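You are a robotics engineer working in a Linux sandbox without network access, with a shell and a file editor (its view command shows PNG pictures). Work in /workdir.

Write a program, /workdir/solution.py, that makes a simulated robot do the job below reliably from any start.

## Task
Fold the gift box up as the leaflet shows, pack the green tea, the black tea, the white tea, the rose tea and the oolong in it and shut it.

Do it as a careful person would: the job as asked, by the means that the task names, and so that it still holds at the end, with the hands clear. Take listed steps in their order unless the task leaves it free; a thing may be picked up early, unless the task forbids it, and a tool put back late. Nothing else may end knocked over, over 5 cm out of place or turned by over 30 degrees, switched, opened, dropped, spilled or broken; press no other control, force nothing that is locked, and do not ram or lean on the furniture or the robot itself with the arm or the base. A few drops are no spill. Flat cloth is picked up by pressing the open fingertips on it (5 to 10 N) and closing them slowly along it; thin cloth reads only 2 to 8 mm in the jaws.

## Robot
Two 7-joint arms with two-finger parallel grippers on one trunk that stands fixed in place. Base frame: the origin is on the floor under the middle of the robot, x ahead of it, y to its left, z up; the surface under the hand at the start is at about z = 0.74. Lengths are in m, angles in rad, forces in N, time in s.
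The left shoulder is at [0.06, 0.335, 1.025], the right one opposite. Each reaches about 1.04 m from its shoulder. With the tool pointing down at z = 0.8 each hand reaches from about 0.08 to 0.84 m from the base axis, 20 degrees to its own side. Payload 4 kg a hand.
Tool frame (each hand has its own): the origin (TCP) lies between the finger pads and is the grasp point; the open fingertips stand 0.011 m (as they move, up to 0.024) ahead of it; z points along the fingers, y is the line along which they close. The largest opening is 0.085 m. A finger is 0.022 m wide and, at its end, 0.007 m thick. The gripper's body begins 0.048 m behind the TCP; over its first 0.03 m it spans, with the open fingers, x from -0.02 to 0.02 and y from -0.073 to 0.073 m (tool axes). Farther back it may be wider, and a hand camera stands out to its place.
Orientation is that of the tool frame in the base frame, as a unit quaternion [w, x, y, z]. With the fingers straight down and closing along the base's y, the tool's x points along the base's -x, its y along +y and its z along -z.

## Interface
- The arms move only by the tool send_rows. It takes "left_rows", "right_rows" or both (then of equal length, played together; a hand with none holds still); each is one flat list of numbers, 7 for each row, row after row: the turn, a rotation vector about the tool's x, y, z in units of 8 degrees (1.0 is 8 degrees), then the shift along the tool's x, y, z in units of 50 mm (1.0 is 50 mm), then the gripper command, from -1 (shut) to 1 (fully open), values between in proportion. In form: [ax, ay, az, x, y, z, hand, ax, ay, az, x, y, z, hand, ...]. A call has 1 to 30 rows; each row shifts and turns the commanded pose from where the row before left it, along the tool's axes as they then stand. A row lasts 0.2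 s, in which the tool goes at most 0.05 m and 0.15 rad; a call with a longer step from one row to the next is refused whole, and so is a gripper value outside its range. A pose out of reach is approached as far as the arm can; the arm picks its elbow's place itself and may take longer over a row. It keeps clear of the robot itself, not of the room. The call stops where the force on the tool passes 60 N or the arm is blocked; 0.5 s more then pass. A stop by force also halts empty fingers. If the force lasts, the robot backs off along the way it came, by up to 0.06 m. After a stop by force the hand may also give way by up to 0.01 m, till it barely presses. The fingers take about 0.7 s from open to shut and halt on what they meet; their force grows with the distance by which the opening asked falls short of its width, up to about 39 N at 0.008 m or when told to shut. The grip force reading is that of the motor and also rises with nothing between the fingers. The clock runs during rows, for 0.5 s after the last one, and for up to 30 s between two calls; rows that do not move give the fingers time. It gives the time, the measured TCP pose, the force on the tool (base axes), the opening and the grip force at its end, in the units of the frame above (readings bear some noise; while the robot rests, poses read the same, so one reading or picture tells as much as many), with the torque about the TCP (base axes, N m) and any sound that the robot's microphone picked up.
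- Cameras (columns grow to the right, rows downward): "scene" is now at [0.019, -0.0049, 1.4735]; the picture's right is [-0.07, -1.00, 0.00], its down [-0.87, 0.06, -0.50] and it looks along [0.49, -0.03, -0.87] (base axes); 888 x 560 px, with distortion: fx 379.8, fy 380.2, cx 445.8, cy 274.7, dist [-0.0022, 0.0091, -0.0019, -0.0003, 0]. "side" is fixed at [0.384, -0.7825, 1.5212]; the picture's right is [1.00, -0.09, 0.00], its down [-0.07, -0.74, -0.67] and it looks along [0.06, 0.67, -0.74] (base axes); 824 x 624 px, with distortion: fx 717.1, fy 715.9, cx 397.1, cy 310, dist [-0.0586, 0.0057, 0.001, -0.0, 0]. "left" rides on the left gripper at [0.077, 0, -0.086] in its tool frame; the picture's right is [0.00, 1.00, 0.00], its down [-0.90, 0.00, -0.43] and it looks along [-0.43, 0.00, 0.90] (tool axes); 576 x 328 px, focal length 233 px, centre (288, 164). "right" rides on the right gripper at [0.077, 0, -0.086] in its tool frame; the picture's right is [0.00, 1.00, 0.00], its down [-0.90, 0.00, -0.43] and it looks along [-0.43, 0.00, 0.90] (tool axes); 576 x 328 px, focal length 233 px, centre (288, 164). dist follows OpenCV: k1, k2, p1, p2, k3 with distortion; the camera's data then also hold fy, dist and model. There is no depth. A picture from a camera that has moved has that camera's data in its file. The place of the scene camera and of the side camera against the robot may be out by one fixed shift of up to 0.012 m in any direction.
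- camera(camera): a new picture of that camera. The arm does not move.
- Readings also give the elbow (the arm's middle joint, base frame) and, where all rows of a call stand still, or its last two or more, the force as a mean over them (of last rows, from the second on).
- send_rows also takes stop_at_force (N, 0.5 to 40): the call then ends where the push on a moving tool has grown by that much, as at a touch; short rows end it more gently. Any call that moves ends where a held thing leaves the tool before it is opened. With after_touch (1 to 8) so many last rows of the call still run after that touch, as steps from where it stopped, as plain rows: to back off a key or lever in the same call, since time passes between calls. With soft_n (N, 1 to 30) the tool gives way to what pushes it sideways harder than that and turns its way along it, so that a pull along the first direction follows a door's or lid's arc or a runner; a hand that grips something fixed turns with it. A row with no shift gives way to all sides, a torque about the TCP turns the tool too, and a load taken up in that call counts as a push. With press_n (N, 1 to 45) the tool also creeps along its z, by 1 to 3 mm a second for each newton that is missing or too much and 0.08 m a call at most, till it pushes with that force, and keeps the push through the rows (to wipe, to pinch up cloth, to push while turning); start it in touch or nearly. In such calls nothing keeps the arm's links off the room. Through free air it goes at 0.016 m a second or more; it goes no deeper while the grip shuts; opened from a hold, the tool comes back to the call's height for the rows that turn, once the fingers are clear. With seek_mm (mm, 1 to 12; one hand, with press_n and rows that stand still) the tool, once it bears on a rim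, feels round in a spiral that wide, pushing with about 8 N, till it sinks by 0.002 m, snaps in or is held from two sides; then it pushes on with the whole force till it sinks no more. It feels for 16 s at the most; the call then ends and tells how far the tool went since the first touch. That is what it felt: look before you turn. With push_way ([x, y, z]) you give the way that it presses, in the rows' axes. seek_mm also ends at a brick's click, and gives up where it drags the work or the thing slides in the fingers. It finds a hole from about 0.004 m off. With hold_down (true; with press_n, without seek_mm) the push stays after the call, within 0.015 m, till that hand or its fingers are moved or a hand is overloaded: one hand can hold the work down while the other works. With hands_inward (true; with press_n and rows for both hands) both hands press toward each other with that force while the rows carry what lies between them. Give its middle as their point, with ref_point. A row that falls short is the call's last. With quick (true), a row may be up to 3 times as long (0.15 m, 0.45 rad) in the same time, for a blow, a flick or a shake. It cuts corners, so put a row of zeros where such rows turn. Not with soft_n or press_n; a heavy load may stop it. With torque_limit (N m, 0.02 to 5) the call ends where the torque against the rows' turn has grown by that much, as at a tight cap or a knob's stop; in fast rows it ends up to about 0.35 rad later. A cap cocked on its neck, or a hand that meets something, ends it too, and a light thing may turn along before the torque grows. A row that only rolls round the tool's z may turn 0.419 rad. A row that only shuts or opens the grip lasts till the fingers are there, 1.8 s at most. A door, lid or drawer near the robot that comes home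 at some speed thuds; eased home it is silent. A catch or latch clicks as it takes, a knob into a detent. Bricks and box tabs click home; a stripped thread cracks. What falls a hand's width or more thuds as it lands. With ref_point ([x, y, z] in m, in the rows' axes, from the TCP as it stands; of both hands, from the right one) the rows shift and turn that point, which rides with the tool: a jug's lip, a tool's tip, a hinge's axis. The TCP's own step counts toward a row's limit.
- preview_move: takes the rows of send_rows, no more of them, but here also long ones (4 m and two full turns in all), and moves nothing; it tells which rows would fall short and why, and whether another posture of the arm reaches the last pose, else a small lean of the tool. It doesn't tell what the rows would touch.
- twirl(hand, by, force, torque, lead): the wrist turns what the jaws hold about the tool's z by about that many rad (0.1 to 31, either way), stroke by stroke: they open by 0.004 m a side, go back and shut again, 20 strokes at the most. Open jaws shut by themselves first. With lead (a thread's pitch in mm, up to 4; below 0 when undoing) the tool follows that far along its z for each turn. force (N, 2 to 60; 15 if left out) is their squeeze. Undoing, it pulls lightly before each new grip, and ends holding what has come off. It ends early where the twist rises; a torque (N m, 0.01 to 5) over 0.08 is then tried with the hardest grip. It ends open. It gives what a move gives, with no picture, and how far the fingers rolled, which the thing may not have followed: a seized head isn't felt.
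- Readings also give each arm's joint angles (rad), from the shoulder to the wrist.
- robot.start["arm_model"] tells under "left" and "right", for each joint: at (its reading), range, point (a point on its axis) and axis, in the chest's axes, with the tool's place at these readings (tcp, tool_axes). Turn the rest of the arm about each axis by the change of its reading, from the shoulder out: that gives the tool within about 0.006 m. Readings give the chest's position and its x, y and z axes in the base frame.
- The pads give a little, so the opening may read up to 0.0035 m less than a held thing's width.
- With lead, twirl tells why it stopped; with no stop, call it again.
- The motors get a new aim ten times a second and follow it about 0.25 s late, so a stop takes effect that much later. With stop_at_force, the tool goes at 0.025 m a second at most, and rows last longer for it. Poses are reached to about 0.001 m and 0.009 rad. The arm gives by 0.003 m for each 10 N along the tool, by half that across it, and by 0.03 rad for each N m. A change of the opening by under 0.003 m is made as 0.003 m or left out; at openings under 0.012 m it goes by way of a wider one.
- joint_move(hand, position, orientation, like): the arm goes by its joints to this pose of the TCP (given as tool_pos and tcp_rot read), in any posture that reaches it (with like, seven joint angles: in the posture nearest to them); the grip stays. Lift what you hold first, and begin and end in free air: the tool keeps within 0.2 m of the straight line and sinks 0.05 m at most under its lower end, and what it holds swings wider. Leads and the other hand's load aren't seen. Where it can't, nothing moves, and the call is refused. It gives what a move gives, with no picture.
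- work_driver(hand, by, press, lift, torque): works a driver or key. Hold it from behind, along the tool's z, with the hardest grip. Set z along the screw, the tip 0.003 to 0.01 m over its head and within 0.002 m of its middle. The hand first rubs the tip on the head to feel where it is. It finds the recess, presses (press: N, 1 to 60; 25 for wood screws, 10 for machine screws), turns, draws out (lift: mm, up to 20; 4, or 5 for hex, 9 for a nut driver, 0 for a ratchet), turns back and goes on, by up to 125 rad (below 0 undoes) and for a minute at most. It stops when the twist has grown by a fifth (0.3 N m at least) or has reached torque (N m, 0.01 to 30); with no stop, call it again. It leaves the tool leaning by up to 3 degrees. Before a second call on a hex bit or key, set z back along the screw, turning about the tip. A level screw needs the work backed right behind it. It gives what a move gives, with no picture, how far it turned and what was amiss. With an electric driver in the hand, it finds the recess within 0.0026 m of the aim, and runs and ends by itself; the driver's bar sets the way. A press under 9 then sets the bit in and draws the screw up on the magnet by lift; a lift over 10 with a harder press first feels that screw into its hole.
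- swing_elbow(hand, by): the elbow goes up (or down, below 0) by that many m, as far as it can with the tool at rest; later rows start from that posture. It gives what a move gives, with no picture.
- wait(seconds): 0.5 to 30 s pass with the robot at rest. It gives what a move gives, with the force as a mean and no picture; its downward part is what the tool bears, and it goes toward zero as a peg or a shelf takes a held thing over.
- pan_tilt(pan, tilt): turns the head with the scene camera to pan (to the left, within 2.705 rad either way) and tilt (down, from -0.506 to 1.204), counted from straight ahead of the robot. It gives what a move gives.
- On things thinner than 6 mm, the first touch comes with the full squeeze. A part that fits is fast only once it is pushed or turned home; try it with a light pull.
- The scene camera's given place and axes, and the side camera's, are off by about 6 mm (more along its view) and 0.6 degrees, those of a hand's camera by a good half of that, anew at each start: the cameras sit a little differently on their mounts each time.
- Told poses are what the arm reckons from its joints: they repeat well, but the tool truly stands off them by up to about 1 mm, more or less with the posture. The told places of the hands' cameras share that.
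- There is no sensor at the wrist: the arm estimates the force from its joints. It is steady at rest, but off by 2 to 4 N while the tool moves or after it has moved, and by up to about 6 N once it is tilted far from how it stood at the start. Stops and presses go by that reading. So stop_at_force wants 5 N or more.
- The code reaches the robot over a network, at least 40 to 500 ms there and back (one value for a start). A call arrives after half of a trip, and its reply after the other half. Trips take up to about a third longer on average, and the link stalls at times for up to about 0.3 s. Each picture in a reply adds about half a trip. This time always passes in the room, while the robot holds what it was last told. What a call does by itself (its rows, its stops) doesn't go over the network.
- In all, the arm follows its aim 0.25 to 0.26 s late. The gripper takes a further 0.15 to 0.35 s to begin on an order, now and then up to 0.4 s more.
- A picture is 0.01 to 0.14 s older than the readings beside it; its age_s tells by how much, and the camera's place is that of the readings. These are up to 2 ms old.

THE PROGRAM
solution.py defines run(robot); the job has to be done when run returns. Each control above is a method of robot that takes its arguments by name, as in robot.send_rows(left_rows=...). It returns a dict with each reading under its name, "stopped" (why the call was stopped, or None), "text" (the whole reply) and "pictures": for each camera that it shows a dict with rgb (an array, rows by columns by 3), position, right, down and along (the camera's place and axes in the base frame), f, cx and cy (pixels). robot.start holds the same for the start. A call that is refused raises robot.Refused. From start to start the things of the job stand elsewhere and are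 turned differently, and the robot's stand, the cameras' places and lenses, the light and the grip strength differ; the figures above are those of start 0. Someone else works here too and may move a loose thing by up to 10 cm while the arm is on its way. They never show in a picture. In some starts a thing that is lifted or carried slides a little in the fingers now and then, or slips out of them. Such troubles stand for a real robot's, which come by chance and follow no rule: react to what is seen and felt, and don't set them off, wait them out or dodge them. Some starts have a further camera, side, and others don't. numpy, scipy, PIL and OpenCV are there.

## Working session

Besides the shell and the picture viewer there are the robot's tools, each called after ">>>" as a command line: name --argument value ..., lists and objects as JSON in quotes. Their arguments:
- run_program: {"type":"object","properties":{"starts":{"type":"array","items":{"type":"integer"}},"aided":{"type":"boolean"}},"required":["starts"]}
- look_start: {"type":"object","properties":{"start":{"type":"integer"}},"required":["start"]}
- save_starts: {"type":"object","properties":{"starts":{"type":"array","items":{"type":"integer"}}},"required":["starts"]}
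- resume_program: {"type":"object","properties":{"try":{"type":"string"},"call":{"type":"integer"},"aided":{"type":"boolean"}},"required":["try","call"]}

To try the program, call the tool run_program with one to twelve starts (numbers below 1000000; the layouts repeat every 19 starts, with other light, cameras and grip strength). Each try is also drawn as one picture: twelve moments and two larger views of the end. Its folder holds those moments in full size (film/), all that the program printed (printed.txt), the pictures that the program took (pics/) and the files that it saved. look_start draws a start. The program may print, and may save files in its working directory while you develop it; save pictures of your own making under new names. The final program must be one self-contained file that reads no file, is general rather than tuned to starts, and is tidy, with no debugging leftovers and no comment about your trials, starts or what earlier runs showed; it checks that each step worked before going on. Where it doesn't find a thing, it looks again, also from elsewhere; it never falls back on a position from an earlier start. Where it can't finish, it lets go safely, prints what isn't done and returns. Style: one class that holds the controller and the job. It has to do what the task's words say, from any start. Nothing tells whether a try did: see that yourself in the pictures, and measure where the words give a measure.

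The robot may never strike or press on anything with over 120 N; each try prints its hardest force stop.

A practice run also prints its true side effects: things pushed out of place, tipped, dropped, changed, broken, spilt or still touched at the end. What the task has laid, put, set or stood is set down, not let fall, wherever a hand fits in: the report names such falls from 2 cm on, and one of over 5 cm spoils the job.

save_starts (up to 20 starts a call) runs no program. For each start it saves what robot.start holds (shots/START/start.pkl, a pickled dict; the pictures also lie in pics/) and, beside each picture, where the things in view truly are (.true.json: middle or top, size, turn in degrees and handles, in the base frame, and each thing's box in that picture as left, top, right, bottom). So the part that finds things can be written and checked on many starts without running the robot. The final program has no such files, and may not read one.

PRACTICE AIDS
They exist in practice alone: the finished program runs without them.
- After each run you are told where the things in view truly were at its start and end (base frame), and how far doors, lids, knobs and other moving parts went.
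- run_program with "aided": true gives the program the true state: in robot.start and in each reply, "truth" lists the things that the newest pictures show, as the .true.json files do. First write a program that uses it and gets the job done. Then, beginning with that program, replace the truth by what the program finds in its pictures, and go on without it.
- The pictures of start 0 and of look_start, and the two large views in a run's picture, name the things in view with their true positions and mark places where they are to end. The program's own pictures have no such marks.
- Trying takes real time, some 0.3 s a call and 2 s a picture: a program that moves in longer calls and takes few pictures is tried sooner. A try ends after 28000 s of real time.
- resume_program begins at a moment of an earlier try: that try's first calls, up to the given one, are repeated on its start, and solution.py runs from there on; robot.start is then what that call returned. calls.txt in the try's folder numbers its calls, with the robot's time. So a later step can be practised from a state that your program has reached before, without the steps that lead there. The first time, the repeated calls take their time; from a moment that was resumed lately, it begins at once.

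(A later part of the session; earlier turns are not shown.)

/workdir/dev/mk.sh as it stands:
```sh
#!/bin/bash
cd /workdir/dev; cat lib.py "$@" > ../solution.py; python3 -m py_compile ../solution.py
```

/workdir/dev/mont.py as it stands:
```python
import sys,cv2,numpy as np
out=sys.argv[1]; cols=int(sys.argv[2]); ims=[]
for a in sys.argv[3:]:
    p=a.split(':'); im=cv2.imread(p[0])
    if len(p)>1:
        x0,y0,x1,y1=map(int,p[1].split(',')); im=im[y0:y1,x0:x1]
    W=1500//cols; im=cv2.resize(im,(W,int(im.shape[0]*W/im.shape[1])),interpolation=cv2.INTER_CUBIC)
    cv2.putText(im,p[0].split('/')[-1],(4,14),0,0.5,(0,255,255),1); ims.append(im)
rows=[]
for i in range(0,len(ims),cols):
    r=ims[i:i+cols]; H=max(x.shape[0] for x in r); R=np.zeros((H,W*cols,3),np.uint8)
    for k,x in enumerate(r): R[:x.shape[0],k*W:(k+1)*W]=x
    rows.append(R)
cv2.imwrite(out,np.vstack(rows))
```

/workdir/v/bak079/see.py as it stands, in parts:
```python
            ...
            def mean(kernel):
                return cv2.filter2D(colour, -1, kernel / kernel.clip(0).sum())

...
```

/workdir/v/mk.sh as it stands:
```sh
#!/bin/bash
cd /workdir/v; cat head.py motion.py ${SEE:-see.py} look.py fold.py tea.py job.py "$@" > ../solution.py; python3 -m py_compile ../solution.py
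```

```bash
cd /workdir && python3 - <<'EOF'
import re, glob, numpy as np
np.set_printoptions(precision=2, suppress=True)
for f in sorted(glob.glob('runs/097_*/log.txt')):
    L = open(f).read().split('\n')
    T = [l for l in L if l.startswith('TRIM')]
    a = np.array([[float(x) for x in re.findall(r'-?\d+\.\d', l)] for l in T])
    print(f, len(a), 'mean', a.mean(0), 'sd', a.std(0), 'max', abs(a).max(0))
    seq = []
    for l in L:
        m = re.match(r'\d+ \d+s (\w+)', l)
        if m and m.group(1) in ('catch_edge', 'fold_ears', 'roll_front', 'lock_front', 'press_front', 'drag_tray', 'raise_back', 'shut_lid', 'move_tea', 'slide_blank') and (not seq or seq[-1] != m.group(1)): seq.append(m.group(1))
        if l.startswith('LOOK'): seq.append('|')
        if l.startswith('MOVED'): seq.append('MOVED')
    print('  ', ' '.join(seq))
    for l in L:
        if 'catch_edge' in l: print('     ', l[:150])
EOF
```

```text
runs/097_start10/log.txt 101 mean [-0.02 -0.03  0.01 -0.01 -0.    0.  ] sd [0.51 0.54 0.62 0.17 0.18 0.15] max [1.4 1.9 1.6 0.4 0.6 0.4]
   move_tea | slide_blank | catch_edge | catch_edge | fold_ears | fold_ears | catch_edge | roll_front | catch_edge | catch_edge | drag_tray | catch_edge | raise_back | press_front | move_tea | move_tea | move_tea | move_tea | move_tea | shut_lid |
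      74 121s catch_edge |r [0,-90,3] F[2,-16,9] w86 g0 j[-0.3,0.4,0.4,2.3]   
      91 155s catch_edge |l [0,92,2] F[-5,19,5] w86 g1 j[-0.9,1.0,0.8,1.6]   
      150 282s catch_edge |r [-128,1,2] F[-15,4,1] w86 g1 j[0.0,0.1,0.3,0.5]   
      213 395s catch_edge |r [213,-79,2] F[-7,-22,7] w86 g1 j[-1.3,1.3,1.4,2.1]   
      232 430s catch_edge |l [213,78,2] F[-6,22,7] w86 g0 j[-1.0,1.0,1.2,2.2]   
      261 482s catch_edge |r [268,-2,10] F[28,5,2] w86 g0 j[-0.9,0.8,1.3,0.8] F=12  
runs/097_start36/log.txt 111 mean [-0.01  0.03 -0.03 -0.    0.   -0.01] sd [0.53 0.47 0.55 0.15 0.17 0.17] max [1.7 1.7 1.6 0.3 0.7 0.4]
   move_tea | slide_blank | slide_blank | catch_edge | catch_edge | fold_ears | fold_ears | catch_edge | roll_front | catch_edge | catch_edge | drag_tray | catch_edge | raise_back | press_front | move_tea | move_tea | move_tea | move_tea | move_tea | shut_lid |
      110 178s catch_edge |r [-1,-90,3] F[0,-18,8] w86 g1 j[-0.4,0.4,0.4,2.3]   
      127 213s catch_edge |l [-1,92,2] F[-2,16,7] w86 g0 j[-0.4,0.4,0.6,2.1]   
      186 340s catch_edge |r [-129,0,1] F[-15,3,0] w86 g0 j[0.0,0.2,0.3,0.5]   
      250 454s catch_edge |r [214,-79,3] F[-5,-21,8] w86 g1 j[-1.3,1.3,1.4,2.1]   
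      268 489s catch_edge |l [212,78,2] F[-3,21,8] w86 g1 j[-0.8,0.7,1.1,2.3]   
      296 542s catch_edge |r [268,-1,10] F[25,3,4] w86 g1 j[-0.9,0.9,1.3,0.7] F=13  
runs/097_start4/log.txt 101 mean [ 0.01  0.03 -0.16  0.01  0.   -0.01] sd [0.57 0.55 0.53 0.16 0.17 0.16] max [2.1 1.4 1.4 0.4 0.5 0.4]
   move_tea | slide_blank | catch_edge | catch_edge | fold_ears | fold_ears | catch_edge | roll_front | catch_edge | catch_edge | drag_tray | catch_edge | raise_back | press_front | move_tea | move_tea | move_tea | move_tea | move_tea | move_tea | shut_lid |
      63 117s catch_edge |r [0,-92,3] F[1,-18,5] w86 g1 j[-0.4,0.4,0.5,2.4]   
      80 155s catch_edge |l [0,91,2] F[0,19,4] w86 g0 j[-0.4,0.4,0.6,2.2]   
      140 293s catch_edge |r [-128,0,0] F[-15,2,0] w86 g1 j[0.0,0.2,0.3,0.5]   
      204 416s catch_edge |r [213,-79,2] F[-5,-22,4] w86 g1 j[-1.3,1.3,1.4,2.2]   
      223 455s catch_edge |l [213,78,2] F[-5,18,2] w86 g2 j[-0.7,0.7,1.2,2.4]   
      252 512s catch_edge |r [267,-2,9] F[26,5,1] w86 g1 j[-1.0,0.9,1.3,0.7] F=12  
runs/097_start40/log.txt 104 mean [-0.04  0.02 -0.04  0.   -0.01  0.  ] sd [0.54 0.56 0.6  0.17 0.19 0.15] max [1.7 1.8 1.7 0.5 0.4 0.4]
   move_tea | slide_blank | catch_edge | catch_edge | fold_ears | fold_ears | catch_edge | roll_front | catch_edge | catch_edge | drag_tray | catch_edge | raise_back | press_front | move_tea | move_tea | move_tea | move_tea | move_tea | shut_lid |
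      89 183s catch_edge |r [0,-91,3] F[-1,-19,4] w86 g0 j[-0.4,0.4,0.5,2.3]   
      106 222s catch_edge |l [0,91,2] F[-1,16,6] w86 g0 j[-0.7,0.8,0.8,1.9]   
      165 364s catch_edge |r [-128,1,1] F[-14,2,1] w86 g1 j[0.0,0.2,0.3,0.6]   
      228 487s catch_edge |r [213,-79,3] F[-7,-23,3] w86 g2 j[-1.3,1.3,1.4,2.2]   
      247 527s catch_edge |l [213,78,2] F[-8,18,4] w86 g2 j[-0.9,0.9,1.3,2.3]   
      276 586s catch_edge |r [268,-2,9] F[28,5,2] w86 g0 j[-0.9,0.9,1.3,0.7] F=12  
```

View /workdir/runs/097_start40/film.png

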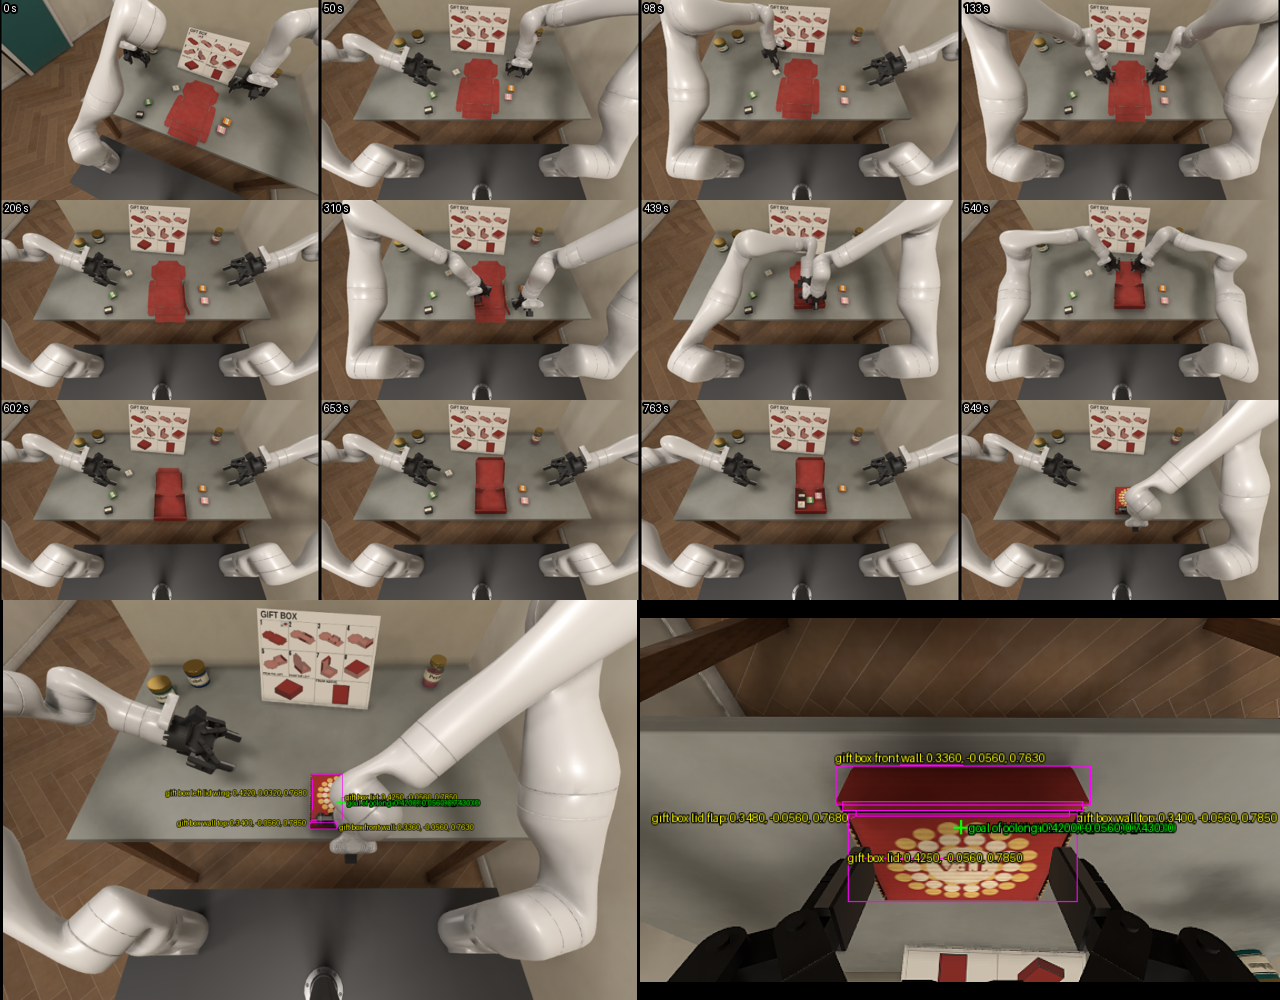

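```bash
cd /workdir && v/mk.sh && cp solution.py v/sol_098.py && awk 'length > 116 {print FILENAME": "FNR": "length}' solution.py; wc -l solution.py; diff v/sol_090.py solution.py
```

```text
1397 solution.py
257a258,265
>         for hand in goals:
>             self.trim(hand)
> 
>     def trim(self, hand):
>         """Draw the aim of a free hand halfway to its reading, since the sum of many rows drifts."""
>         (place, rot, opening), (read_place, read_rot) = self.aim[hand], self.measured(hand)
>         rot = Rotation.from_matrix([rot, read_rot]).mean().as_matrix()
>         self.aim[hand] = ((place + read_place) / 2, rot, opening)
790,793c798,803
<     def catch_edge(self, hand, crease, width, preload):
<         """Set the outer finger of the open jaws on the table and its pad against a panel's edge."""
<         self.go(hand, crease.pad(width + 7, 5, 5, rows=2), crease.pad(width + 7, -2, 5, rows=2),
<                 crease.pad(width - preload, -2, 5, rows=3), step=30)
---
>     def catch_edge(self, hand, crease, width, preload, attempt):
>         """Set the outer finger of the open jaws on the table, more firmly at each attempt, and its
>         pad against a panel's edge."""
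>         low = -2 - attempt
>         self.go(hand, crease.pad(width + 7, 5, 5, rows=2), crease.pad(width + 7, low, 5, rows=2),
>                 crease.pad(width - preload, low, 5, rows=3), step=30)
795c805
<     def fold_over(self, hand, panel, u, v, width, top, preload):
---
>     def fold_over(self, hand, panel, u, v, width, top, preload, attempt):
806c816
<             self.catch_edge(hand, crease, width, preload)
---
>             self.catch_edge(hand, crease, width, preload, attempt)
819c829
<         self.fold_over(hand, hand + " side", 0, 91.5, 43, 158, 14 + 2 * attempt)
---
>         self.fold_over(hand, hand + " side", 0, 91.5, 43, 158, 14 + 2 * attempt, attempt)
822c832
<         self.fold_over(hand, hand + " wing", 212, 86.6, 34.4, 156 + 6 * attempt, 17 + 2 * attempt)
---
>         self.fold_over(hand, hand + " wing", 212, 86.6, 34.4, 156 + 6 * attempt, 17 + 2 * attempt, attempt)
869c879
<         self.catch_edge("right", crease, width, preload)
---
>         self.catch_edge("right", crease, width, preload, attempt)
988c998
<         self.catch_edge("right", crease, width + 1, preload + 1)
---
>         self.catch_edge("right", crease, width + 1, preload + 1, attempt)
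```

>>> run_program --starts '[42,43,44,45,46,47]'

```text
start 42: the program ran to its end; ended at 702 s after 406 calls; force stops 0; side effects: none; picture: runs/098_start42/film.png
truly, at the start (base frame, m): gift box middle [0.508, 0.051, 0.741], turned -83.0 degrees; green tea middle [0.543, 0.267, 0.748], turned -93.0 degrees; gift box inside top [0.509, 0.051, 0.743], turned -83.0 degrees; black tea middle [0.409, 0.375, 0.748], turned -32.0 degrees; white tea middle [0.403, 0.237, 0.748], turned 125.0 degrees; rose tea middle [0.423, -0.22, 0.748], turned 53.0 degrees; oolong middle [0.581, -0.403, 0.748], turned 62.0 degrees; gift box left back ear middle [0.595, 0.176, 0.741], turned to 0.0 degrees (shut 90.0, open 0.0); gift box left side middle [0.493, 0.163, 0.741], turned to 0.0 degrees (shut 90.0, open 0.0); gift box left lid wing middle [0.697, 0.179, 0.741], turned to 0.0 degrees (shut 90.0, open 0.0); gift box right front ear middle [0.417, -0.075, 0.741], turned to -0.0 degrees (shut 90.0, open 0.0); gift box left front ear middle [0.389, 0.149, 0.741], turned to -0.0 degrees (shut 90.0, open 0.0); gift box right side middle [0.522, -0.062, 0.741], turned to 0.0 degrees (shut 90.0, open 0.0); gift box back wall middle [0.61, 0.064, 0.741], turned to -0.0 degrees (shut 90.0, open 0.0); gift box front wall middle [0.405, 0.037, 0.741], turned to -0.0 degrees (shut 90.0, open 0.0); gift box wall top middle [0.38, 0.034, 0.741], turned to -0.0 degrees (shut 90.0, open 0.0)
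truly, at the end (base frame, m): gift box middle [0.415, -0.055, 0.741], turned -90.0 degrees; green tea middle [0.416, -0.056, 0.751], turned -89.0 degrees; gift box inside top [0.416, -0.055, 0.743], turned -90.0 degrees; black tea middle [0.447, -0.001, 0.751], turned 0.0 degrees; white tea middle [0.384, -0.002, 0.751], turned 91.0 degrees; rose tea middle [0.449, -0.107, 0.751], turned 90.0 degrees; oolong middle [0.385, -0.109, 0.751], turned 90.0 degrees; gift box left lid wing middle [0.419, 0.033, 0.768], turned to 87.3 degrees (shut 90.0, open 0.0); gift box right lid wing middle [0.419, -0.143, 0.768], turned to 88.2 degrees (shut 90.0, open 0.0); gift box left side middle [0.414, 0.037, 0.763], turned to 89.1 degrees (shut 90.0, open 0.0); gift box right side middle [0.415, -0.147, 0.763], turned to 89.1 degrees (shut 90.0, open 0.0); gift box left back ear middle [0.493, 0.013, 0.763], turned to 89.3 degrees (shut 90.0, open 0.0); gift box right back ear middle [0.493, -0.122, 0.763], turned to 89.3 degrees (shut 90.0, open 0.0); gift box right front ear middle [0.336, -0.12, 0.763], turned to 89.5 degrees (shut 90.0, open 0.0); gift box left front ear middle [0.336, 0.009, 0.763], turned to 89.5 degrees (shut 90.0, open 0.0); gift box lid middle [0.422, -0.055, 0.784], turned to 93.0 degrees (shut 90.0, open 0.0)
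truly, parts that move: gift box left back ear turns from 90 (shut) to 0 (open) degrees: 0 at the start, -33.3 to 164.7 on the way, 89.3 at the end; gift box left side turns from 90 (shut) to 0 (open) degrees: 0 at the start, 0 to 148 on the way, 89.1 at the end; gift box left lid wing turns from 90 (shut) to 0 (open) degrees: 0 at the start, 0 to 152.2 on the way, 87.3 at the end; gift box right front ear turns from 90 (shut) to 0 (open) degrees: -0 at the start, -43.3 to 171 on the way, 89.5 at the end; gift box left front ear turns from 90 (shut) to 0 (open) degrees: -0 at the start, -33.3 to 160.4 on the way, 89.5 at the end; gift box right side turns from 90 (shut) to 0 (open) degrees: 0 at the start, 0 to 150.4 on the way, 89.1 at the end; gift box back wall turns from 90 (shut) to 0 (open) degrees: -0 at the start, -0.1 to 90.7 on the way, 87 at the end; gift box front wall turns from 90 (shut) to 0 (open) degrees: -0 at the start, -0 to 90.6 on the way, 89.3 at the end
pack the black tea: the black tea is no longer there
The box is folded, packed and shut.

start 43: the program ran to its end; ended at 689 s after 407 calls; force stops 0; side effects: none; picture: runs/098_start43/film.png
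truly, at the start (base frame, m): gift box middle [0.409, -0.12, 0.741], turned -89.0 degrees; green tea middle [0.479, 0.141, 0.748], turned -113.0 degrees; gift box inside top [0.41, -0.12, 0.743], turned -89.0 degrees; black tea middle [0.392, 0.184, 0.748], turned -13.0 degrees; white tea middle [0.311, 0.141, 0.748], turned -151.0 degrees; rose tea middle [0.297, -0.299, 0.748], turned -27.0 degrees; oolong middle [0.457, -0.391, 0.748], turned -77.0 degrees; gift box left back ear middle [0.51, -0.006, 0.741], turned to 0.0 degrees (shut 90.0, open 0.0); gift box right back ear middle [0.512, -0.232, 0.741], turned to 0.0 degrees (shut 90.0, open 0.0); gift box right side middle [0.41, -0.233, 0.741], turned to 0.0 degrees (shut 90.0, open 0.0); gift box left lid wing middle [0.611, -0.014, 0.741], turned to 0.0 degrees (shut 90.0, open 0.0); gift box left side middle [0.407, -0.007, 0.741], turned to 0.0 degrees (shut 90.0, open 0.0); gift box right lid wing middle [0.614, -0.221, 0.741], turned to 0.0 degrees (shut 90.0, open 0.0); gift box back wall middle [0.512, -0.119, 0.741], turned to -0.0 degrees (shut 90.0, open 0.0); gift box right front ear middle [0.305, -0.234, 0.741], turned to -0.0 degrees (shut 90.0, open 0.0); gift box lid middle [0.61, -0.118, 0.741], turned to 0.0 degrees (shut 90.0, open 0.0)
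truly, at the end (base frame, m): gift box middle [0.417, -0.055, 0.741], turned -90.0 degrees; green tea middle [0.421, -0.055, 0.751], turned -90.0 degrees; gift box inside top [0.419, -0.055, 0.743], turned -90.0 degrees; black tea middle [0.452, -0.002, 0.751], turned -1.0 degrees; white tea middle [0.39, -0.001, 0.751], turned -180.0 degrees; rose tea middle [0.454, -0.109, 0.751], turned 0.0 degrees; oolong middle [0.39, -0.108, 0.751], turned -89.0 degrees; gift box left lid wing middle [0.421, 0.033, 0.769], turned to 89.4 degrees (shut 90.0, open 0.0); gift box right lid wing middle [0.421, -0.142, 0.769], turned to 87.8 degrees (shut 90.0, open 0.0); gift box left side middle [0.417, 0.037, 0.763], turned to 89.0 degrees (shut 90.0, open 0.0); gift box right side middle [0.417, -0.146, 0.763], turned to 89.0 degrees (shut 90.0, open 0.0); gift box left back ear middle [0.495, 0.013, 0.763], turned to 89.3 degrees (shut 90.0, open 0.0); gift box right back ear middle [0.496, -0.122, 0.763], turned to 89.3 degrees (shut 90.0, open 0.0); gift box left front ear middle [0.338, 0.01, 0.763], turned to 89.5 degrees (shut 90.0, open 0.0); gift box right front ear middle [0.339, -0.12, 0.763], turned to 89.5 degrees (shut 90.0, open 0.0); gift box lid middle [0.424, -0.055, 0.785], turned to 92.6 degrees (shut 90.0, open 0.0)
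truly, parts that move: gift box left back ear turns from 90 (shut) to 0 (open) degrees: 0 at the start, -51.8 to 167.2 on the way, 89.3 at the end; gift box right back ear turns from 90 (shut) to 0 (open) degrees: 0 at the start, -45.9 to 166.9 on the way, 89.3 at the end; gift box right side turns from 90 (shut) to 0 (open) degrees: 0 at the start, 0 to 151.1 on the way, 89 at the end; gift box left lid wing turns from 90 (shut) to 0 (open) degrees: 0 at the start, 0 to 156.5 on the way, 89.4 at the end; gift box left side turns from 90 (shut) to 0 (open) degrees: 0 at the start, 0 to 152.7 on the way, 89 at the end; gift box right lid wing turns from 90 (shut) to 0 (open) degrees: 0 at the start, 0 to 153.1 on the way, 87.8 at the end; gift box back wall turns from 90 (shut) to 0 (open) degrees: -0 at the start, -0.1 to 90.6 on the way, 87 at the end; gift box right front ear turns from 90 (shut) to 0 (open) degrees: -0 at the start, -45.9 to 172 on the way, 89.5 at the end
The box is folded, packed and shut.

start 44: the program ran to its end; ended at 726 s after 426 calls; force stops 0; side effects: none; picture: runs/098_start44/film.png
truly, at the start (base frame, m): gift box middle [0.498, -0.086, 0.741], turned -138.0 degrees; green tea middle [0.342, 0.153, 0.748], turned -107.0 degrees; gift box inside top [0.499, -0.087, 0.743], turned -138.0 degrees; black tea middle [0.624, 0.229, 0.748], turned 102.0 degrees; white tea middle [0.396, 0.31, 0.748], turned 66.0 degrees; rose tea middle [0.32, -0.185, 0.748], turned 165.0 degrees; oolong middle [0.421, -0.323, 0.748], turned 7.0 degrees; gift box right back ear middle [0.483, -0.238, 0.741], turned to 0.0 degrees (shut 90.0, open 0.0); gift box right lid wing middle [0.558, -0.306, 0.741], turned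 to 0.0 degrees (shut 90.0, open 0.0); gift box right side middle [0.414, -0.162, 0.741], turned to 0.0 degrees (shut 90.0, open 0.0); gift box back wall middle [0.567, -0.162, 0.741], turned to -0.0 degrees (shut 90.0, open 0.0); gift box lid middle [0.633, -0.235, 0.741], turned to 0.0 degrees (shut 90.0, open 0.0); gift box left front ear middle [0.51, 0.068, 0.741], turned to -0.0 degrees (shut 90.0, open 0.0); gift box right front ear middle [0.343, -0.084, 0.741], turned to -0.0 degrees (shut 90.0, open 0.0); gift box lid flap middle [0.696, -0.304, 0.741], turned to 0.0 degrees (shut 90.0, open 0.0); gift box left back ear middle [0.65, -0.086, 0.741], turned to 0.0 degrees (shut 90.0, open 0.0)
truly, at the end (base frame, m): gift box middle [0.416, -0.054, 0.741], turned -89.0 degrees; green tea middle [0.421, -0.054, 0.751], turned -90.0 degrees; gift box inside top [0.418, -0.054, 0.743], turned -89.0 degrees; black tea middle [0.451, -0.001, 0.751], turned 90.0 degrees; rose tea middle [0.454, -0.108, 0.751], turned -180.0 degrees; oolong middle [0.39, -0.108, 0.751], turned 1.0 degrees; gift box left lid wing middle [0.42, 0.033, 0.768], turned to 90.3 degrees (shut 90.0, open 0.0); gift box left side middle [0.416, 0.037, 0.763], turned to 89.9 degrees (shut 90.0, open 0.0); gift box right lid wing middle [0.422, -0.142, 0.768], turned to 89.3 degrees (shut 90.0, open 0.0); gift box right side middle [0.417, -0.146, 0.763], turned to 89.9 degrees (shut 90.0, open 0.0); gift box left back ear middle [0.494, 0.013, 0.763], turned to 89.6 degrees (shut 90.0, open 0.0); gift box right back ear middle [0.495, -0.121, 0.763], turned to 89.7 degrees (shut 90.0, open 0.0); gift box left front ear middle [0.337, 0.009, 0.763], turned to 89.5 degrees (shut 90.0, open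 0.0); gift box right front ear middle [0.339, -0.12, 0.763], turned to 89.5 degrees (shut 90.0, open 0.0); gift box lid middle [0.424, -0.054, 0.785], turned to 92.8 degrees (shut 90.0, open 0.0); gift box back wall middle [0.499, -0.054, 0.763], turned to 87.1 degrees (shut 90.0, open 0.0)
truly, parts that move: gift box right back ear turns from 90 (shut) to 0 (open) degrees: 0 at the start, -51.7 to 165.7 on the way, 89.7 at the end; gift box right lid wing turns from 90 (shut) to 0 (open) degrees: 0 at the start, 0 to 156.2 on the way, 89.3 at the end; gift box right side turns from 90 (shut) to 0 (open) degrees: 0 at the start, 0 to 152.7 on the way, 89.9 at the end; gift box back wall turns from 90 (shut) to 0 (open) degrees: -0 at the start, -0.1 to 90.6 on the way, 87.1 at the end; gift box lid turns from 90 (shut) to 0 (open) degrees: 0 at the start, 0 to 92.8 on the way, 92.8 at the end; gift box left front ear turns from 90 (shut) to 0 (open) degrees: -0 at the start, -54.3 to 165.3 on the way, 89.5 at the end; gift box right front ear turns from 90 (shut) to 0 (open) degrees: -0 at the start, -51.8 to 165.7 on the way, 89.5 at the end; gift box lid flap turns from 90 (shut) to 0 (open) degrees: 0 at the start, 0 to 112.3 on the way, 86.5 at the end
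slide the blank into place: stopped in row 5 (right hand): the held thing left the tool; the commanded pose is now the measured one
fold the flap in: the box seems to have moved
The box is folded, packed and shut.

start 45: the program ran to its end; ended at 732 s after 413 calls; force stops 1, the hardest at 60 N; side effects: none; picture: runs/098_start45/film.png
truly, at the start (base frame, m): gift box middle [0.453, 0.01, 0.741], turned -64.0 degrees; green tea middle [0.583, 0.365, 0.748], turned -164.0 degrees; gift box inside top [0.455, 0.011, 0.743], turned -64.0 degrees; black tea middle [0.432, 0.232, 0.748], turned 55.0 degrees; white tea middle [0.533, 0.25, 0.748], turned -22.0 degrees; rose tea middle [0.566, -0.332, 0.748], turned 157.0 degrees; oolong middle [0.658, -0.125, 0.748], turned -130.0 degrees; gift box right side middle [0.502, -0.092, 0.741], turned to 0.0 degrees (shut 90.0, open 0.0); gift box right front ear middle [0.407, -0.137, 0.741], turned to -0.0 degrees (shut 90.0, open 0.0); gift box right back ear middle [0.594, -0.047, 0.741], turned to 0.0 degrees (shut 90.0, open 0.0); gift box front wall middle [0.36, -0.035, 0.741], turned to -0.0 degrees (shut 90.0, open 0.0); gift box wall top middle [0.338, -0.045, 0.741], turned to -0.0 degrees (shut 90.0, open 0.0); gift box left back ear middle [0.496, 0.156, 0.741], turned to 0.0 degrees (shut 90.0, open 0.0); gift box left lid wing middle [0.592, 0.192, 0.741], turned to 0.0 degrees (shut 90.0, open 0.0); gift box inner wall middle [0.316, -0.056, 0.741], turned to -0.0 degrees (shut 90.0, open 0.0); gift box back wall middle [0.546, 0.055, 0.741], turned to -0.0 degrees (shut 90.0, open 0.0)
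truly, at the end (base frame, m): gift box middle [0.419, -0.056, 0.741], turned -90.0 degrees; green tea middle [0.423, -0.055, 0.751], turned 180.0 degrees; gift box inside top [0.421, -0.056, 0.743], turned -90.0 degrees; black tea middle [0.454, -0.002, 0.751], turned 90.0 degrees; white tea middle [0.391, 0.0, 0.751], turned 0.0 degrees; rose tea middle [0.454, -0.11, 0.751], turned 180.0 degrees; oolong middle [0.39, -0.109, 0.751], turned -90.0 degrees; gift box right lid wing middle [0.424, -0.143, 0.768], turned to 88.5 degrees (shut 90.0, open 0.0); gift box right side middle [0.419, -0.147, 0.763], turned to 89.1 degrees (shut 90.0, open 0.0); gift box left lid wing middle [0.424, 0.032, 0.768], turned to 87.6 degrees (shut 90.0, open 0.0); gift box left side middle [0.419, 0.036, 0.763], turned to 89.1 degrees (shut 90.0, open 0.0); gift box right back ear middle [0.498, -0.123, 0.763], turned to 89.3 degrees (shut 90.0, open 0.0); gift box left back ear middle [0.498, 0.012, 0.763], turned to 89.3 degrees (shut 90.0, open 0.0); gift box right front ear middle [0.341, -0.12, 0.763], turned to 89.5 degrees (shut 90.0, open 0.0); gift box left front ear middle [0.341, 0.009, 0.763], turned to 89.5 degrees (shut 90.0, open 0.0); gift box lid middle [0.426, -0.056, 0.784], turned to 93.1 degrees (shut 90.0, open 0.0)
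truly, parts that move: gift box right side turns from 90 (shut) to 0 (open) degrees: 0 at the start, 0 to 152.8 on the way, 89.1 at the end; gift box right front ear turns from 90 (shut) to 0 (open) degrees: -0 at the start, -52.2 to 164.4 on the way, 89.5 at the end; gift box right back ear turns from 90 (shut) to 0 (open) degrees: 0 at the start, -52.2 to 164.4 on the way, 89.3 at the end; gift box front wall turns from 90 (shut) to 0 (open) degrees: -0 at the start, -0 to 90.6 on the way, 89.3 at the end; gift box wall top turns from 90 (shut) to 0 (open) degrees: -0 at the start, -0 to 96.2 on the way, 89.1 at the end; gift box left back ear turns from 90 (shut) to 0 (open) degrees: 0 at the start, -37.1 to 163.2 on the way, 89.3 at the end; gift box left lid wing turns from 90 (shut) to 0 (open) degrees: 0 at the start, 0 to 152.9 on the way, 87.6 at the end; gift box inner wall turns from 90 (shut) to 0 (open) degrees: -0 at the start, -0.2 to 108.6 on the way, 89.9 at the end
slide the blank into place: stopped in row 3 (left hand): the held thing left the tool; the commanded pose is now the measured one
fold the flap in: stopped in row 3 (left hand): the force on the tool passed its limit at 60 N (the readings are from after the stop); the commanded pose is now the measured one
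The box is folded, packed and shut.

start 46: the program ran to its end; ended at 747 s after 386 calls; force stops 0; side effects: none; picture: runs/098_start46/film.png
truly, at the start (base frame, m): gift box middle [0.355, 0.021, 0.741], turned -96.0 degrees; green tea middle [0.353, 0.386, 0.748], turned 90.0 degrees; gift box inside top [0.357, 0.021, 0.743], turned -96.0 degrees; black tea middle [0.516, 0.228, 0.748], turned -21.0 degrees; white tea middle [0.408, 0.212, 0.748], turned 135.0 degrees; rose tea middle [0.289, -0.293, 0.748], turned -51.0 degrees; oolong middle [0.39, -0.188, 0.748], turned 128.0 degrees; gift box right back ear middle [0.445, -0.102, 0.741], turned to 0.0 degrees (shut 90.0, open 0.0); gift box left back ear middle [0.47, 0.122, 0.741], turned to 0.0 degrees (shut 90.0, open 0.0); gift box right lid wing middle [0.546, -0.104, 0.741], turned to 0.0 degrees (shut 90.0, open 0.0); gift box right side middle [0.343, -0.091, 0.741], turned to 0.0 degrees (shut 90.0, open 0.0); gift box back wall middle [0.458, 0.01, 0.741], turned to -0.0 degrees (shut 90.0, open 0.0); gift box left lid wing middle [0.57, 0.101, 0.741], turned to 0.0 degrees (shut 90.0, open 0.0); gift box left side middle [0.368, 0.134, 0.741], turned to 0.0 degrees (shut 90.0, open 0.0); gift box lid middle [0.555, -0.001, 0.741], turned to 0.0 degrees (shut 90.0, open 0.0); gift box right front ear middle [0.238, -0.079, 0.741], turned to -0.0 degrees (shut 90.0, open 0.0)
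truly, at the end (base frame, m): gift box middle [0.417, -0.055, 0.741], turned -90.0 degrees; green tea middle [0.422, -0.054, 0.751], turned 90.0 degrees; gift box inside top [0.419, -0.055, 0.743], turned -90.0 degrees; black tea middle [0.452, 0.001, 0.751], turned -1.0 degrees; white tea middle [0.389, 0.0, 0.751], turned -180.0 degrees; rose tea middle [0.454, -0.108, 0.751], turned 0.0 degrees; oolong middle [0.389, -0.108, 0.751], turned 180.0 degrees; gift box left lid wing middle [0.421, 0.032, 0.769], turned to 88.9 degrees (shut 90.0, open 0.0); gift box right lid wing middle [0.421, -0.143, 0.769], turned to 87.9 degrees (shut 90.0, open 0.0); gift box left side middle [0.417, 0.037, 0.763], turned to 89.0 degrees (shut 90.0, open 0.0); gift box right side middle [0.417, -0.147, 0.763], turned to 89.0 degrees (shut 90.0, open 0.0); gift box left back ear middle [0.496, 0.012, 0.763], turned to 89.3 degrees (shut 90.0, open 0.0); gift box right back ear middle [0.496, -0.123, 0.763], turned to 89.3 degrees (shut 90.0, open 0.0); gift box left front ear middle [0.339, 0.01, 0.763], turned to 89.5 degrees (shut 90.0, open 0.0); gift box right front ear middle [0.339, -0.12, 0.763], turned to 89.5 degrees (shut 90.0, open 0.0); gift box lid middle [0.424, -0.055, 0.785], turned to 92.3 degrees (shut 90.0, open 0.0)
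truly, parts that move: gift box right back ear turns from 90 (shut) to 0 (open) degrees: 0 at the start, -47.7 to 166.1 on the way, 89.3 at the end; gift box left back ear turns from 90 (shut) to 0 (open) degrees: 0 at the start, -50.1 to 165.3 on the way, 89.3 at the end; gift box right lid wing turns from 90 (shut) to 0 (open) degrees: 0 at the start, 0 to 153.4 on the way, 87.9 at the end; gift box right side turns from 90 (shut) to 0 (open) degrees: 0 at the start, 0 to 151.6 on the way, 89 at the end; gift box back wall turns from 90 (shut) to 0 (open) degrees: -0 at the start, -0.1 to 90.6 on the way, 87 at the end; gift box left lid wing turns from 90 (shut) to 0 (open) degrees: 0 at the start, 0 to 155.3 on the way, 88.9 at the end; gift box left side turns from 90 (shut) to 0 (open) degrees: 0 at the start, 0 to 152.3 on the way, 89 at the end; gift box lid turns from 90 (shut) to 0 (open) degrees: 0 at the start, -0.1 to 92.3 on the way, 92.3 at the end
The box is folded, packed and shut.

start 47: the program ran to its end; ended at 796 s after 414 calls; force stops 0; side effects: none; picture: runs/098_start47/film.png
truly, at the start (base frame, m): gift box middle [0.619, 0.017, 0.741], turned -13.0 degrees; green tea middle [0.391, 0.313, 0.748], turned 127.0 degrees; gift box inside top [0.619, 0.019, 0.743], turned -13.0 degrees; black tea middle [0.362, 0.109, 0.748], turned 55.0 degrees; white tea middle [0.357, 0.188, 0.748], turned 77.0 degrees; rose tea middle [0.565, -0.356, 0.748], turned 156.0 degrees; oolong middle [0.394, -0.329, 0.748], turned -4.0 degrees; gift box inner wall middle [0.585, -0.132, 0.741], turned to 0.0 degrees (shut 90.0, open 0.0); gift box wall top middle [0.59, -0.108, 0.741], turned to -0.0 degrees (shut 90.0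, open 0.0); gift box left lid wing middle [0.564, 0.239, 0.741], turned to 0.0 degrees (shut 90.0, open 0.0); gift box left front ear middle [0.485, -0.06, 0.741], turned to -0.0 degrees (shut 90.0, open 0.0); gift box front wall middle [0.596, -0.084, 0.741], turned to -0.0 degrees (shut 90.0, open 0.0); gift box left back ear middle [0.532, 0.142, 0.741], turned to 0.0 degrees (shut 90.0, open 0.0); gift box lid middle [0.664, 0.213, 0.741], turned to 0.0 degrees (shut 90.0, open 0.0); gift box right front ear middle [0.705, -0.111, 0.741], turned to -0.0 degrees (shut 90.0, open 0.0); gift box back wall middle [0.642, 0.118, 0.741], turned to -0.0 degrees (shut 90.0, open 0.0)
truly, at the end (base frame, m): gift box middle [0.419, -0.056, 0.741], turned -90.0 degrees; green tea middle [0.421, -0.057, 0.751], turned 90.0 degrees; gift box inside top [0.421, -0.056, 0.743], turned -90.0 degrees; black tea middle [0.454, -0.004, 0.751], turned 91.0 degrees; white tea middle [0.391, -0.004, 0.751], turned 90.0 degrees; rose tea middle [0.456, -0.108, 0.751], turned 180.0 degrees; oolong middle [0.39, -0.11, 0.751], turned 1.0 degrees; gift box right lid wing middle [0.423, -0.144, 0.768], turned to 88.0 degrees (shut 90.0, open 0.0); gift box right side middle [0.419, -0.148, 0.763], turned to 89.7 degrees (shut 90.0, open 0.0); gift box left lid wing middle [0.423, 0.031, 0.768], turned to 87.4 degrees (shut 90.0, open 0.0); gift box left side middle [0.419, 0.035, 0.763], turned to 89.6 degrees (shut 90.0, open 0.0); gift box right back ear middle [0.497, -0.123, 0.763], turned to 89.3 degrees (shut 90.0, open 0.0); gift box left back ear middle [0.497, 0.011, 0.763], turned to 89.3 degrees (shut 90.0, open 0.0); gift box right front ear middle [0.341, -0.121, 0.763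], turned to 89.5 degrees (shut 90.0, open 0.0); gift box left front ear middle [0.34, 0.008, 0.763], turned to 89.5 degrees (shut 90.0, open 0.0); gift box lid middle [0.426, -0.056, 0.784], turned to 93.0 degrees (shut 90.0, open 0.0)
truly, parts that move: gift box inner wall turns from 90 (shut) to 0 (open) degrees: 0 at the start, 0 to 108.2 on the way, 88.5 at the end; gift box wall top turns from 90 (shut) to 0 (open) degrees: -0 at the start, -0 to 98 on the way, 90.6 at the end; gift box left lid wing turns from 90 (shut) to 0 (open) degrees: 0 at the start, 0 to 152.2 on the way, 87.4 at the end; gift box left front ear turns from 90 (shut) to 0 (open) degrees: -0 at the start, -47.3 to 162.8 on the way, 89.5 at the end; gift box front wall turns from 90 (shut) to 0 (open) degrees: -0 at the start, -0 to 90.6 on the way, 89.3 at the end; gift box left back ear turns from 90 (shut) to 0 (open) degrees: 0 at the start, -47.2 to 165.6 on the way, 89.3 at the end; gift box lid turns from 90 (shut) to 0 (open) degrees: 0 at the start, 0 to 93 on the way, 93 at the end; gift box right front ear turns from 90 (shut) to 0 (open) degrees: -0 at the start, -49.8 to 161 on the way, 89.5 at the end
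pack the black tea: the black tea is no longer there
The box is folded, packed and shut.
```

```bash
cd /workdir; ls runs/098_start44/pics | grep scene.png | tail -4; ls runs/098_start45/pics | grep png | tr '\n' ' ' | cut -c1-3000; echo; sed -n 235,300p runs/098_start45/calls.txt | tr '\n' ';'
```

```text
407_scene.png
422_scene.png
437_scene.png
463_scene.png
000_left.png 000_right.png 000_scene.png 000_side.png 004_scene.png 006_left.png 009_left.png 011_right.png 014_right.png 016_scene.png 017_left.png 018_right.png 019_scene.png 023_right.png 025_right.png 038_left.png 040_left.png 050_scene.png 051_left.png 052_right.png 055_left.png 056_right.png 064_scene.png 065_left.png 066_right.png 068_left.png 071_left.png 074_right.png 076_right.png 079_scene.png 080_left.png 081_right.png 083_left.png 084_right.png 101_scene.png 102_left.png 103_right.png 105_right.png 106_left.png 121_scene.png 122_left.png 123_right.png 125_right.png 126_left.png 146_scene.png 147_left.png 148_right.png 150_left.png 151_right.png 170_scene.png 171_left.png 172_right.png 174_left.png 175_right.png 196_scene.png 197_left.png 198_right.png 200_left.png 201_right.png 239_scene.png 240_left.png 241_right.png 243_left.png 244_right.png 259_scene.png 260_left.png 261_right.png 263_right.png 264_left.png 279_scene.png 280_left.png 281_right.png 283_right.png 289_scene.png 290_left.png 291_right.png 293_left.png 294_right.png 301_scene.png 302_left.png 303_right.png 305_left.png 306_right.png 318_scene.png 319_left.png 320_right.png 322_left.png 323_right.png 333_scene.png 334_left.png 335_right.png 337_right.png 342_scene.png 343_left.png 344_right.png 346_left.png 347_scene.png 349_right.png 350_scene.png 354_left.png 356_left.png 364_scene.png 365_left.png 366_right.png 369_left.png 371_left.png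 379_scene.png 380_left.png 381_right.png 384_left.png 386_left.png 394_scene.png 395_left.png 396_right.png 399_right.png 401_right.png 409_scene.png 410_left.png 411_right.png 414_right.png 416_right.png 424_scene.png 425_left.png 426_right.png 429_left.png 430_right.png 450_scene.png 451_left.png 452_right.png 

235 413.8 s send_rows;236 415.9 s send_rows;237 418.9 s send_rows;238 420.2 s send_rows;239 426.4 s send_rows;240 428.8 s send_rows;241 430.1 s send_rows;242 434.0 s send_rows;243 434.1 s camera;244 434.4 s camera;245 434.6 s camera;246 438.9 s send_rows;247 439.1 s camera;248 442.3 s send_rows;249 443.7 s send_rows;250 446.1 s send_rows;251 447.0 s send_rows;252 450.2 s send_rows;253 450.4 s camera;254 450.6 s camera;255 450.8 s camera;256 456.4 s send_rows;257 456.6 s camera;258 456.8 s camera;259 458.5 s send_rows;260 459.7 s send_rows;261 462.5 s send_rows;262 465.4 s send_rows;263 466.5 s send_rows;264 471.4 s send_rows;265 471.5 s camera;266 471.7 s camera;267 471.9 s camera;268 478.6 s send_rows;269 478.8 s camera;270 479.0 s camera;271 481.4 s send_rows;272 482.6 s send_rows;273 483.4 s send_rows;274 484.2 s send_rows;275 486.5 s send_rows;276 488.5 s send_rows;277 492.8 s send_rows;278 494.2 s send_rows;279 495.4 s send_rows;280 499.4 s send_rows;281 499.5 s camera;282 499.7 s camera;283 499.9 s camera;284 504.8 s send_rows;285 505.0 s camera;286 505.2 s camera;287 508.4 s send_rows;288 510.7 s send_rows;289 512.8 s send_rows;290 516.0 s send_rows;291 520.3 s send_rows;292 524.0 s send_rows;293 526.5 s send_rows;294 529.0 s send_rows;295 529.1 s camera;296 529.4 s camera;297 529.6 s camera;298 536.4 s send_rows;299 536.5 s camera;300 539.1 s send_rows;
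```

View /workdir/runs/098_start44/film.png

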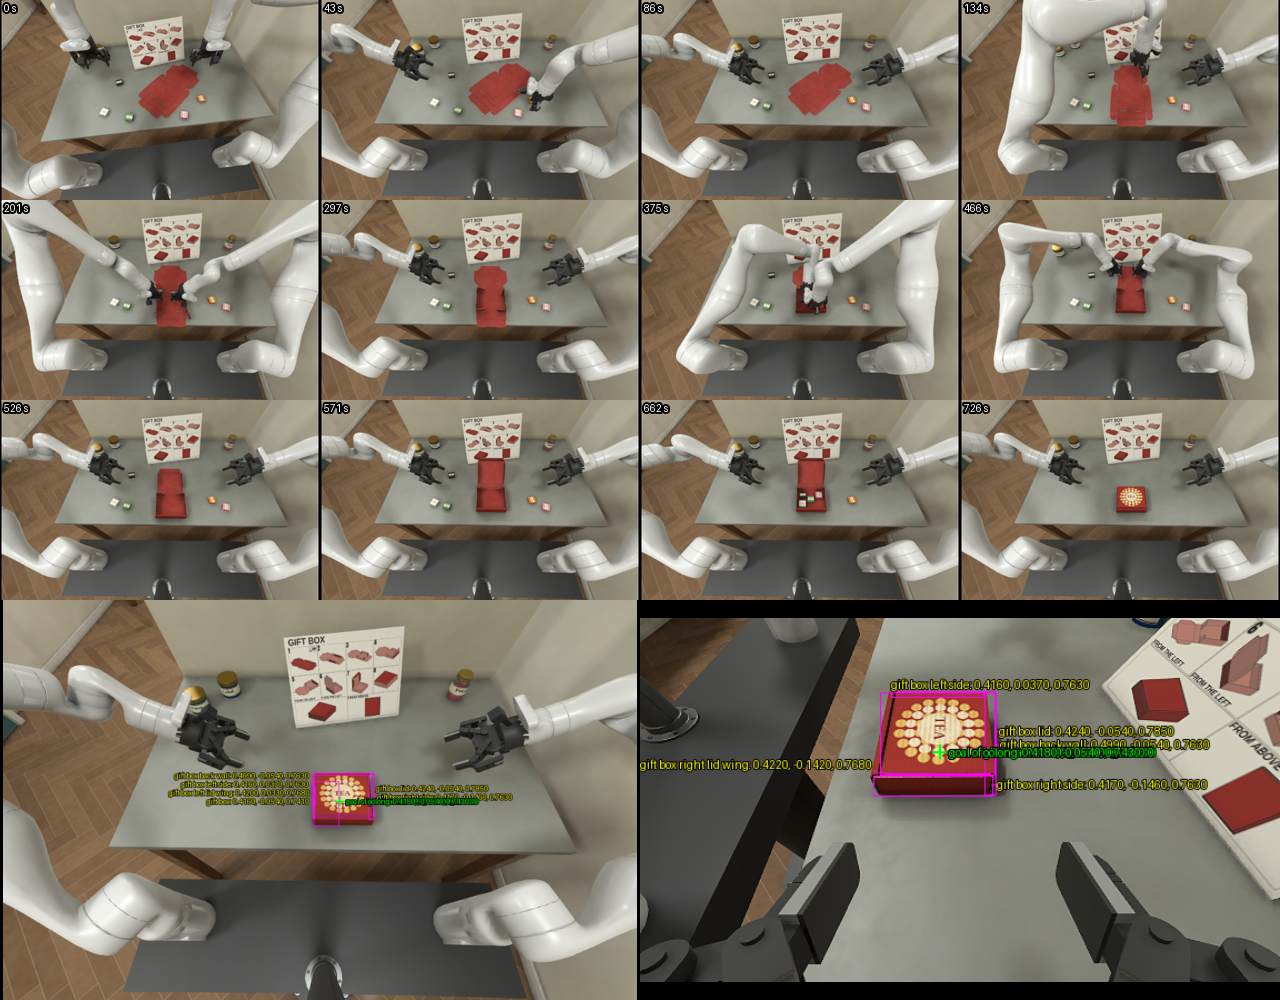

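```bash
cd /workdir && rm -f /tmp/m.png; P=runs/098_start45/pics; python3 dev/mont.py /tmp/m.png 3 $P/289_scene.png:300,150,600,420 $P/293_left.png $P/294_right.png $P/301_scene.png:300,150,600,420 $P/305_left.png $P/306_right.png; for f in 293_left 305_left 294_right 306_right; do cat $P/$f.json; echo; done
```

```text
{"position": [0.4207, -0.0546, 0.8792], "right": [0.0032, 1.0, 0.0006], "down": [0.6346, -0.0026, 0.7728], "along": [0.7728, -0.002, -0.6346], "f": 232.6, "cx": 288.0, "cy": 164.0, "age_s": 0.036}
{"position": [0.4108, -0.0537, 0.8771], "right": [0.0256, 0.9997, -0.0028], "down": [0.6349, -0.0141, 0.7724], "along": [0.7722, -0.0215, -0.6351], "f": 232.6, "cx": 288.0, "cy": 164.0, "age_s": 0.026}
{"position": [0.6629, 0.0218, 0.91], "right": [0.9962, -0.0026, -0.0873], "down": [0.0351, -0.9037, 0.4268], "along": [-0.08, -0.4283, -0.9001], "f": 232.6, "cx": 288.0, "cy": 164.0, "age_s": 0.036}
{"position": [0.6537, 0.0156, 0.9104], "right": [0.9959, -0.0211, -0.0881], "down": [0.0186, -0.9044, 0.4264], "along": [-0.0886, -0.4262, -0.9003], "f": 232.6, "cx": 288.0, "cy": 164.0, "age_s": 0.023}
```

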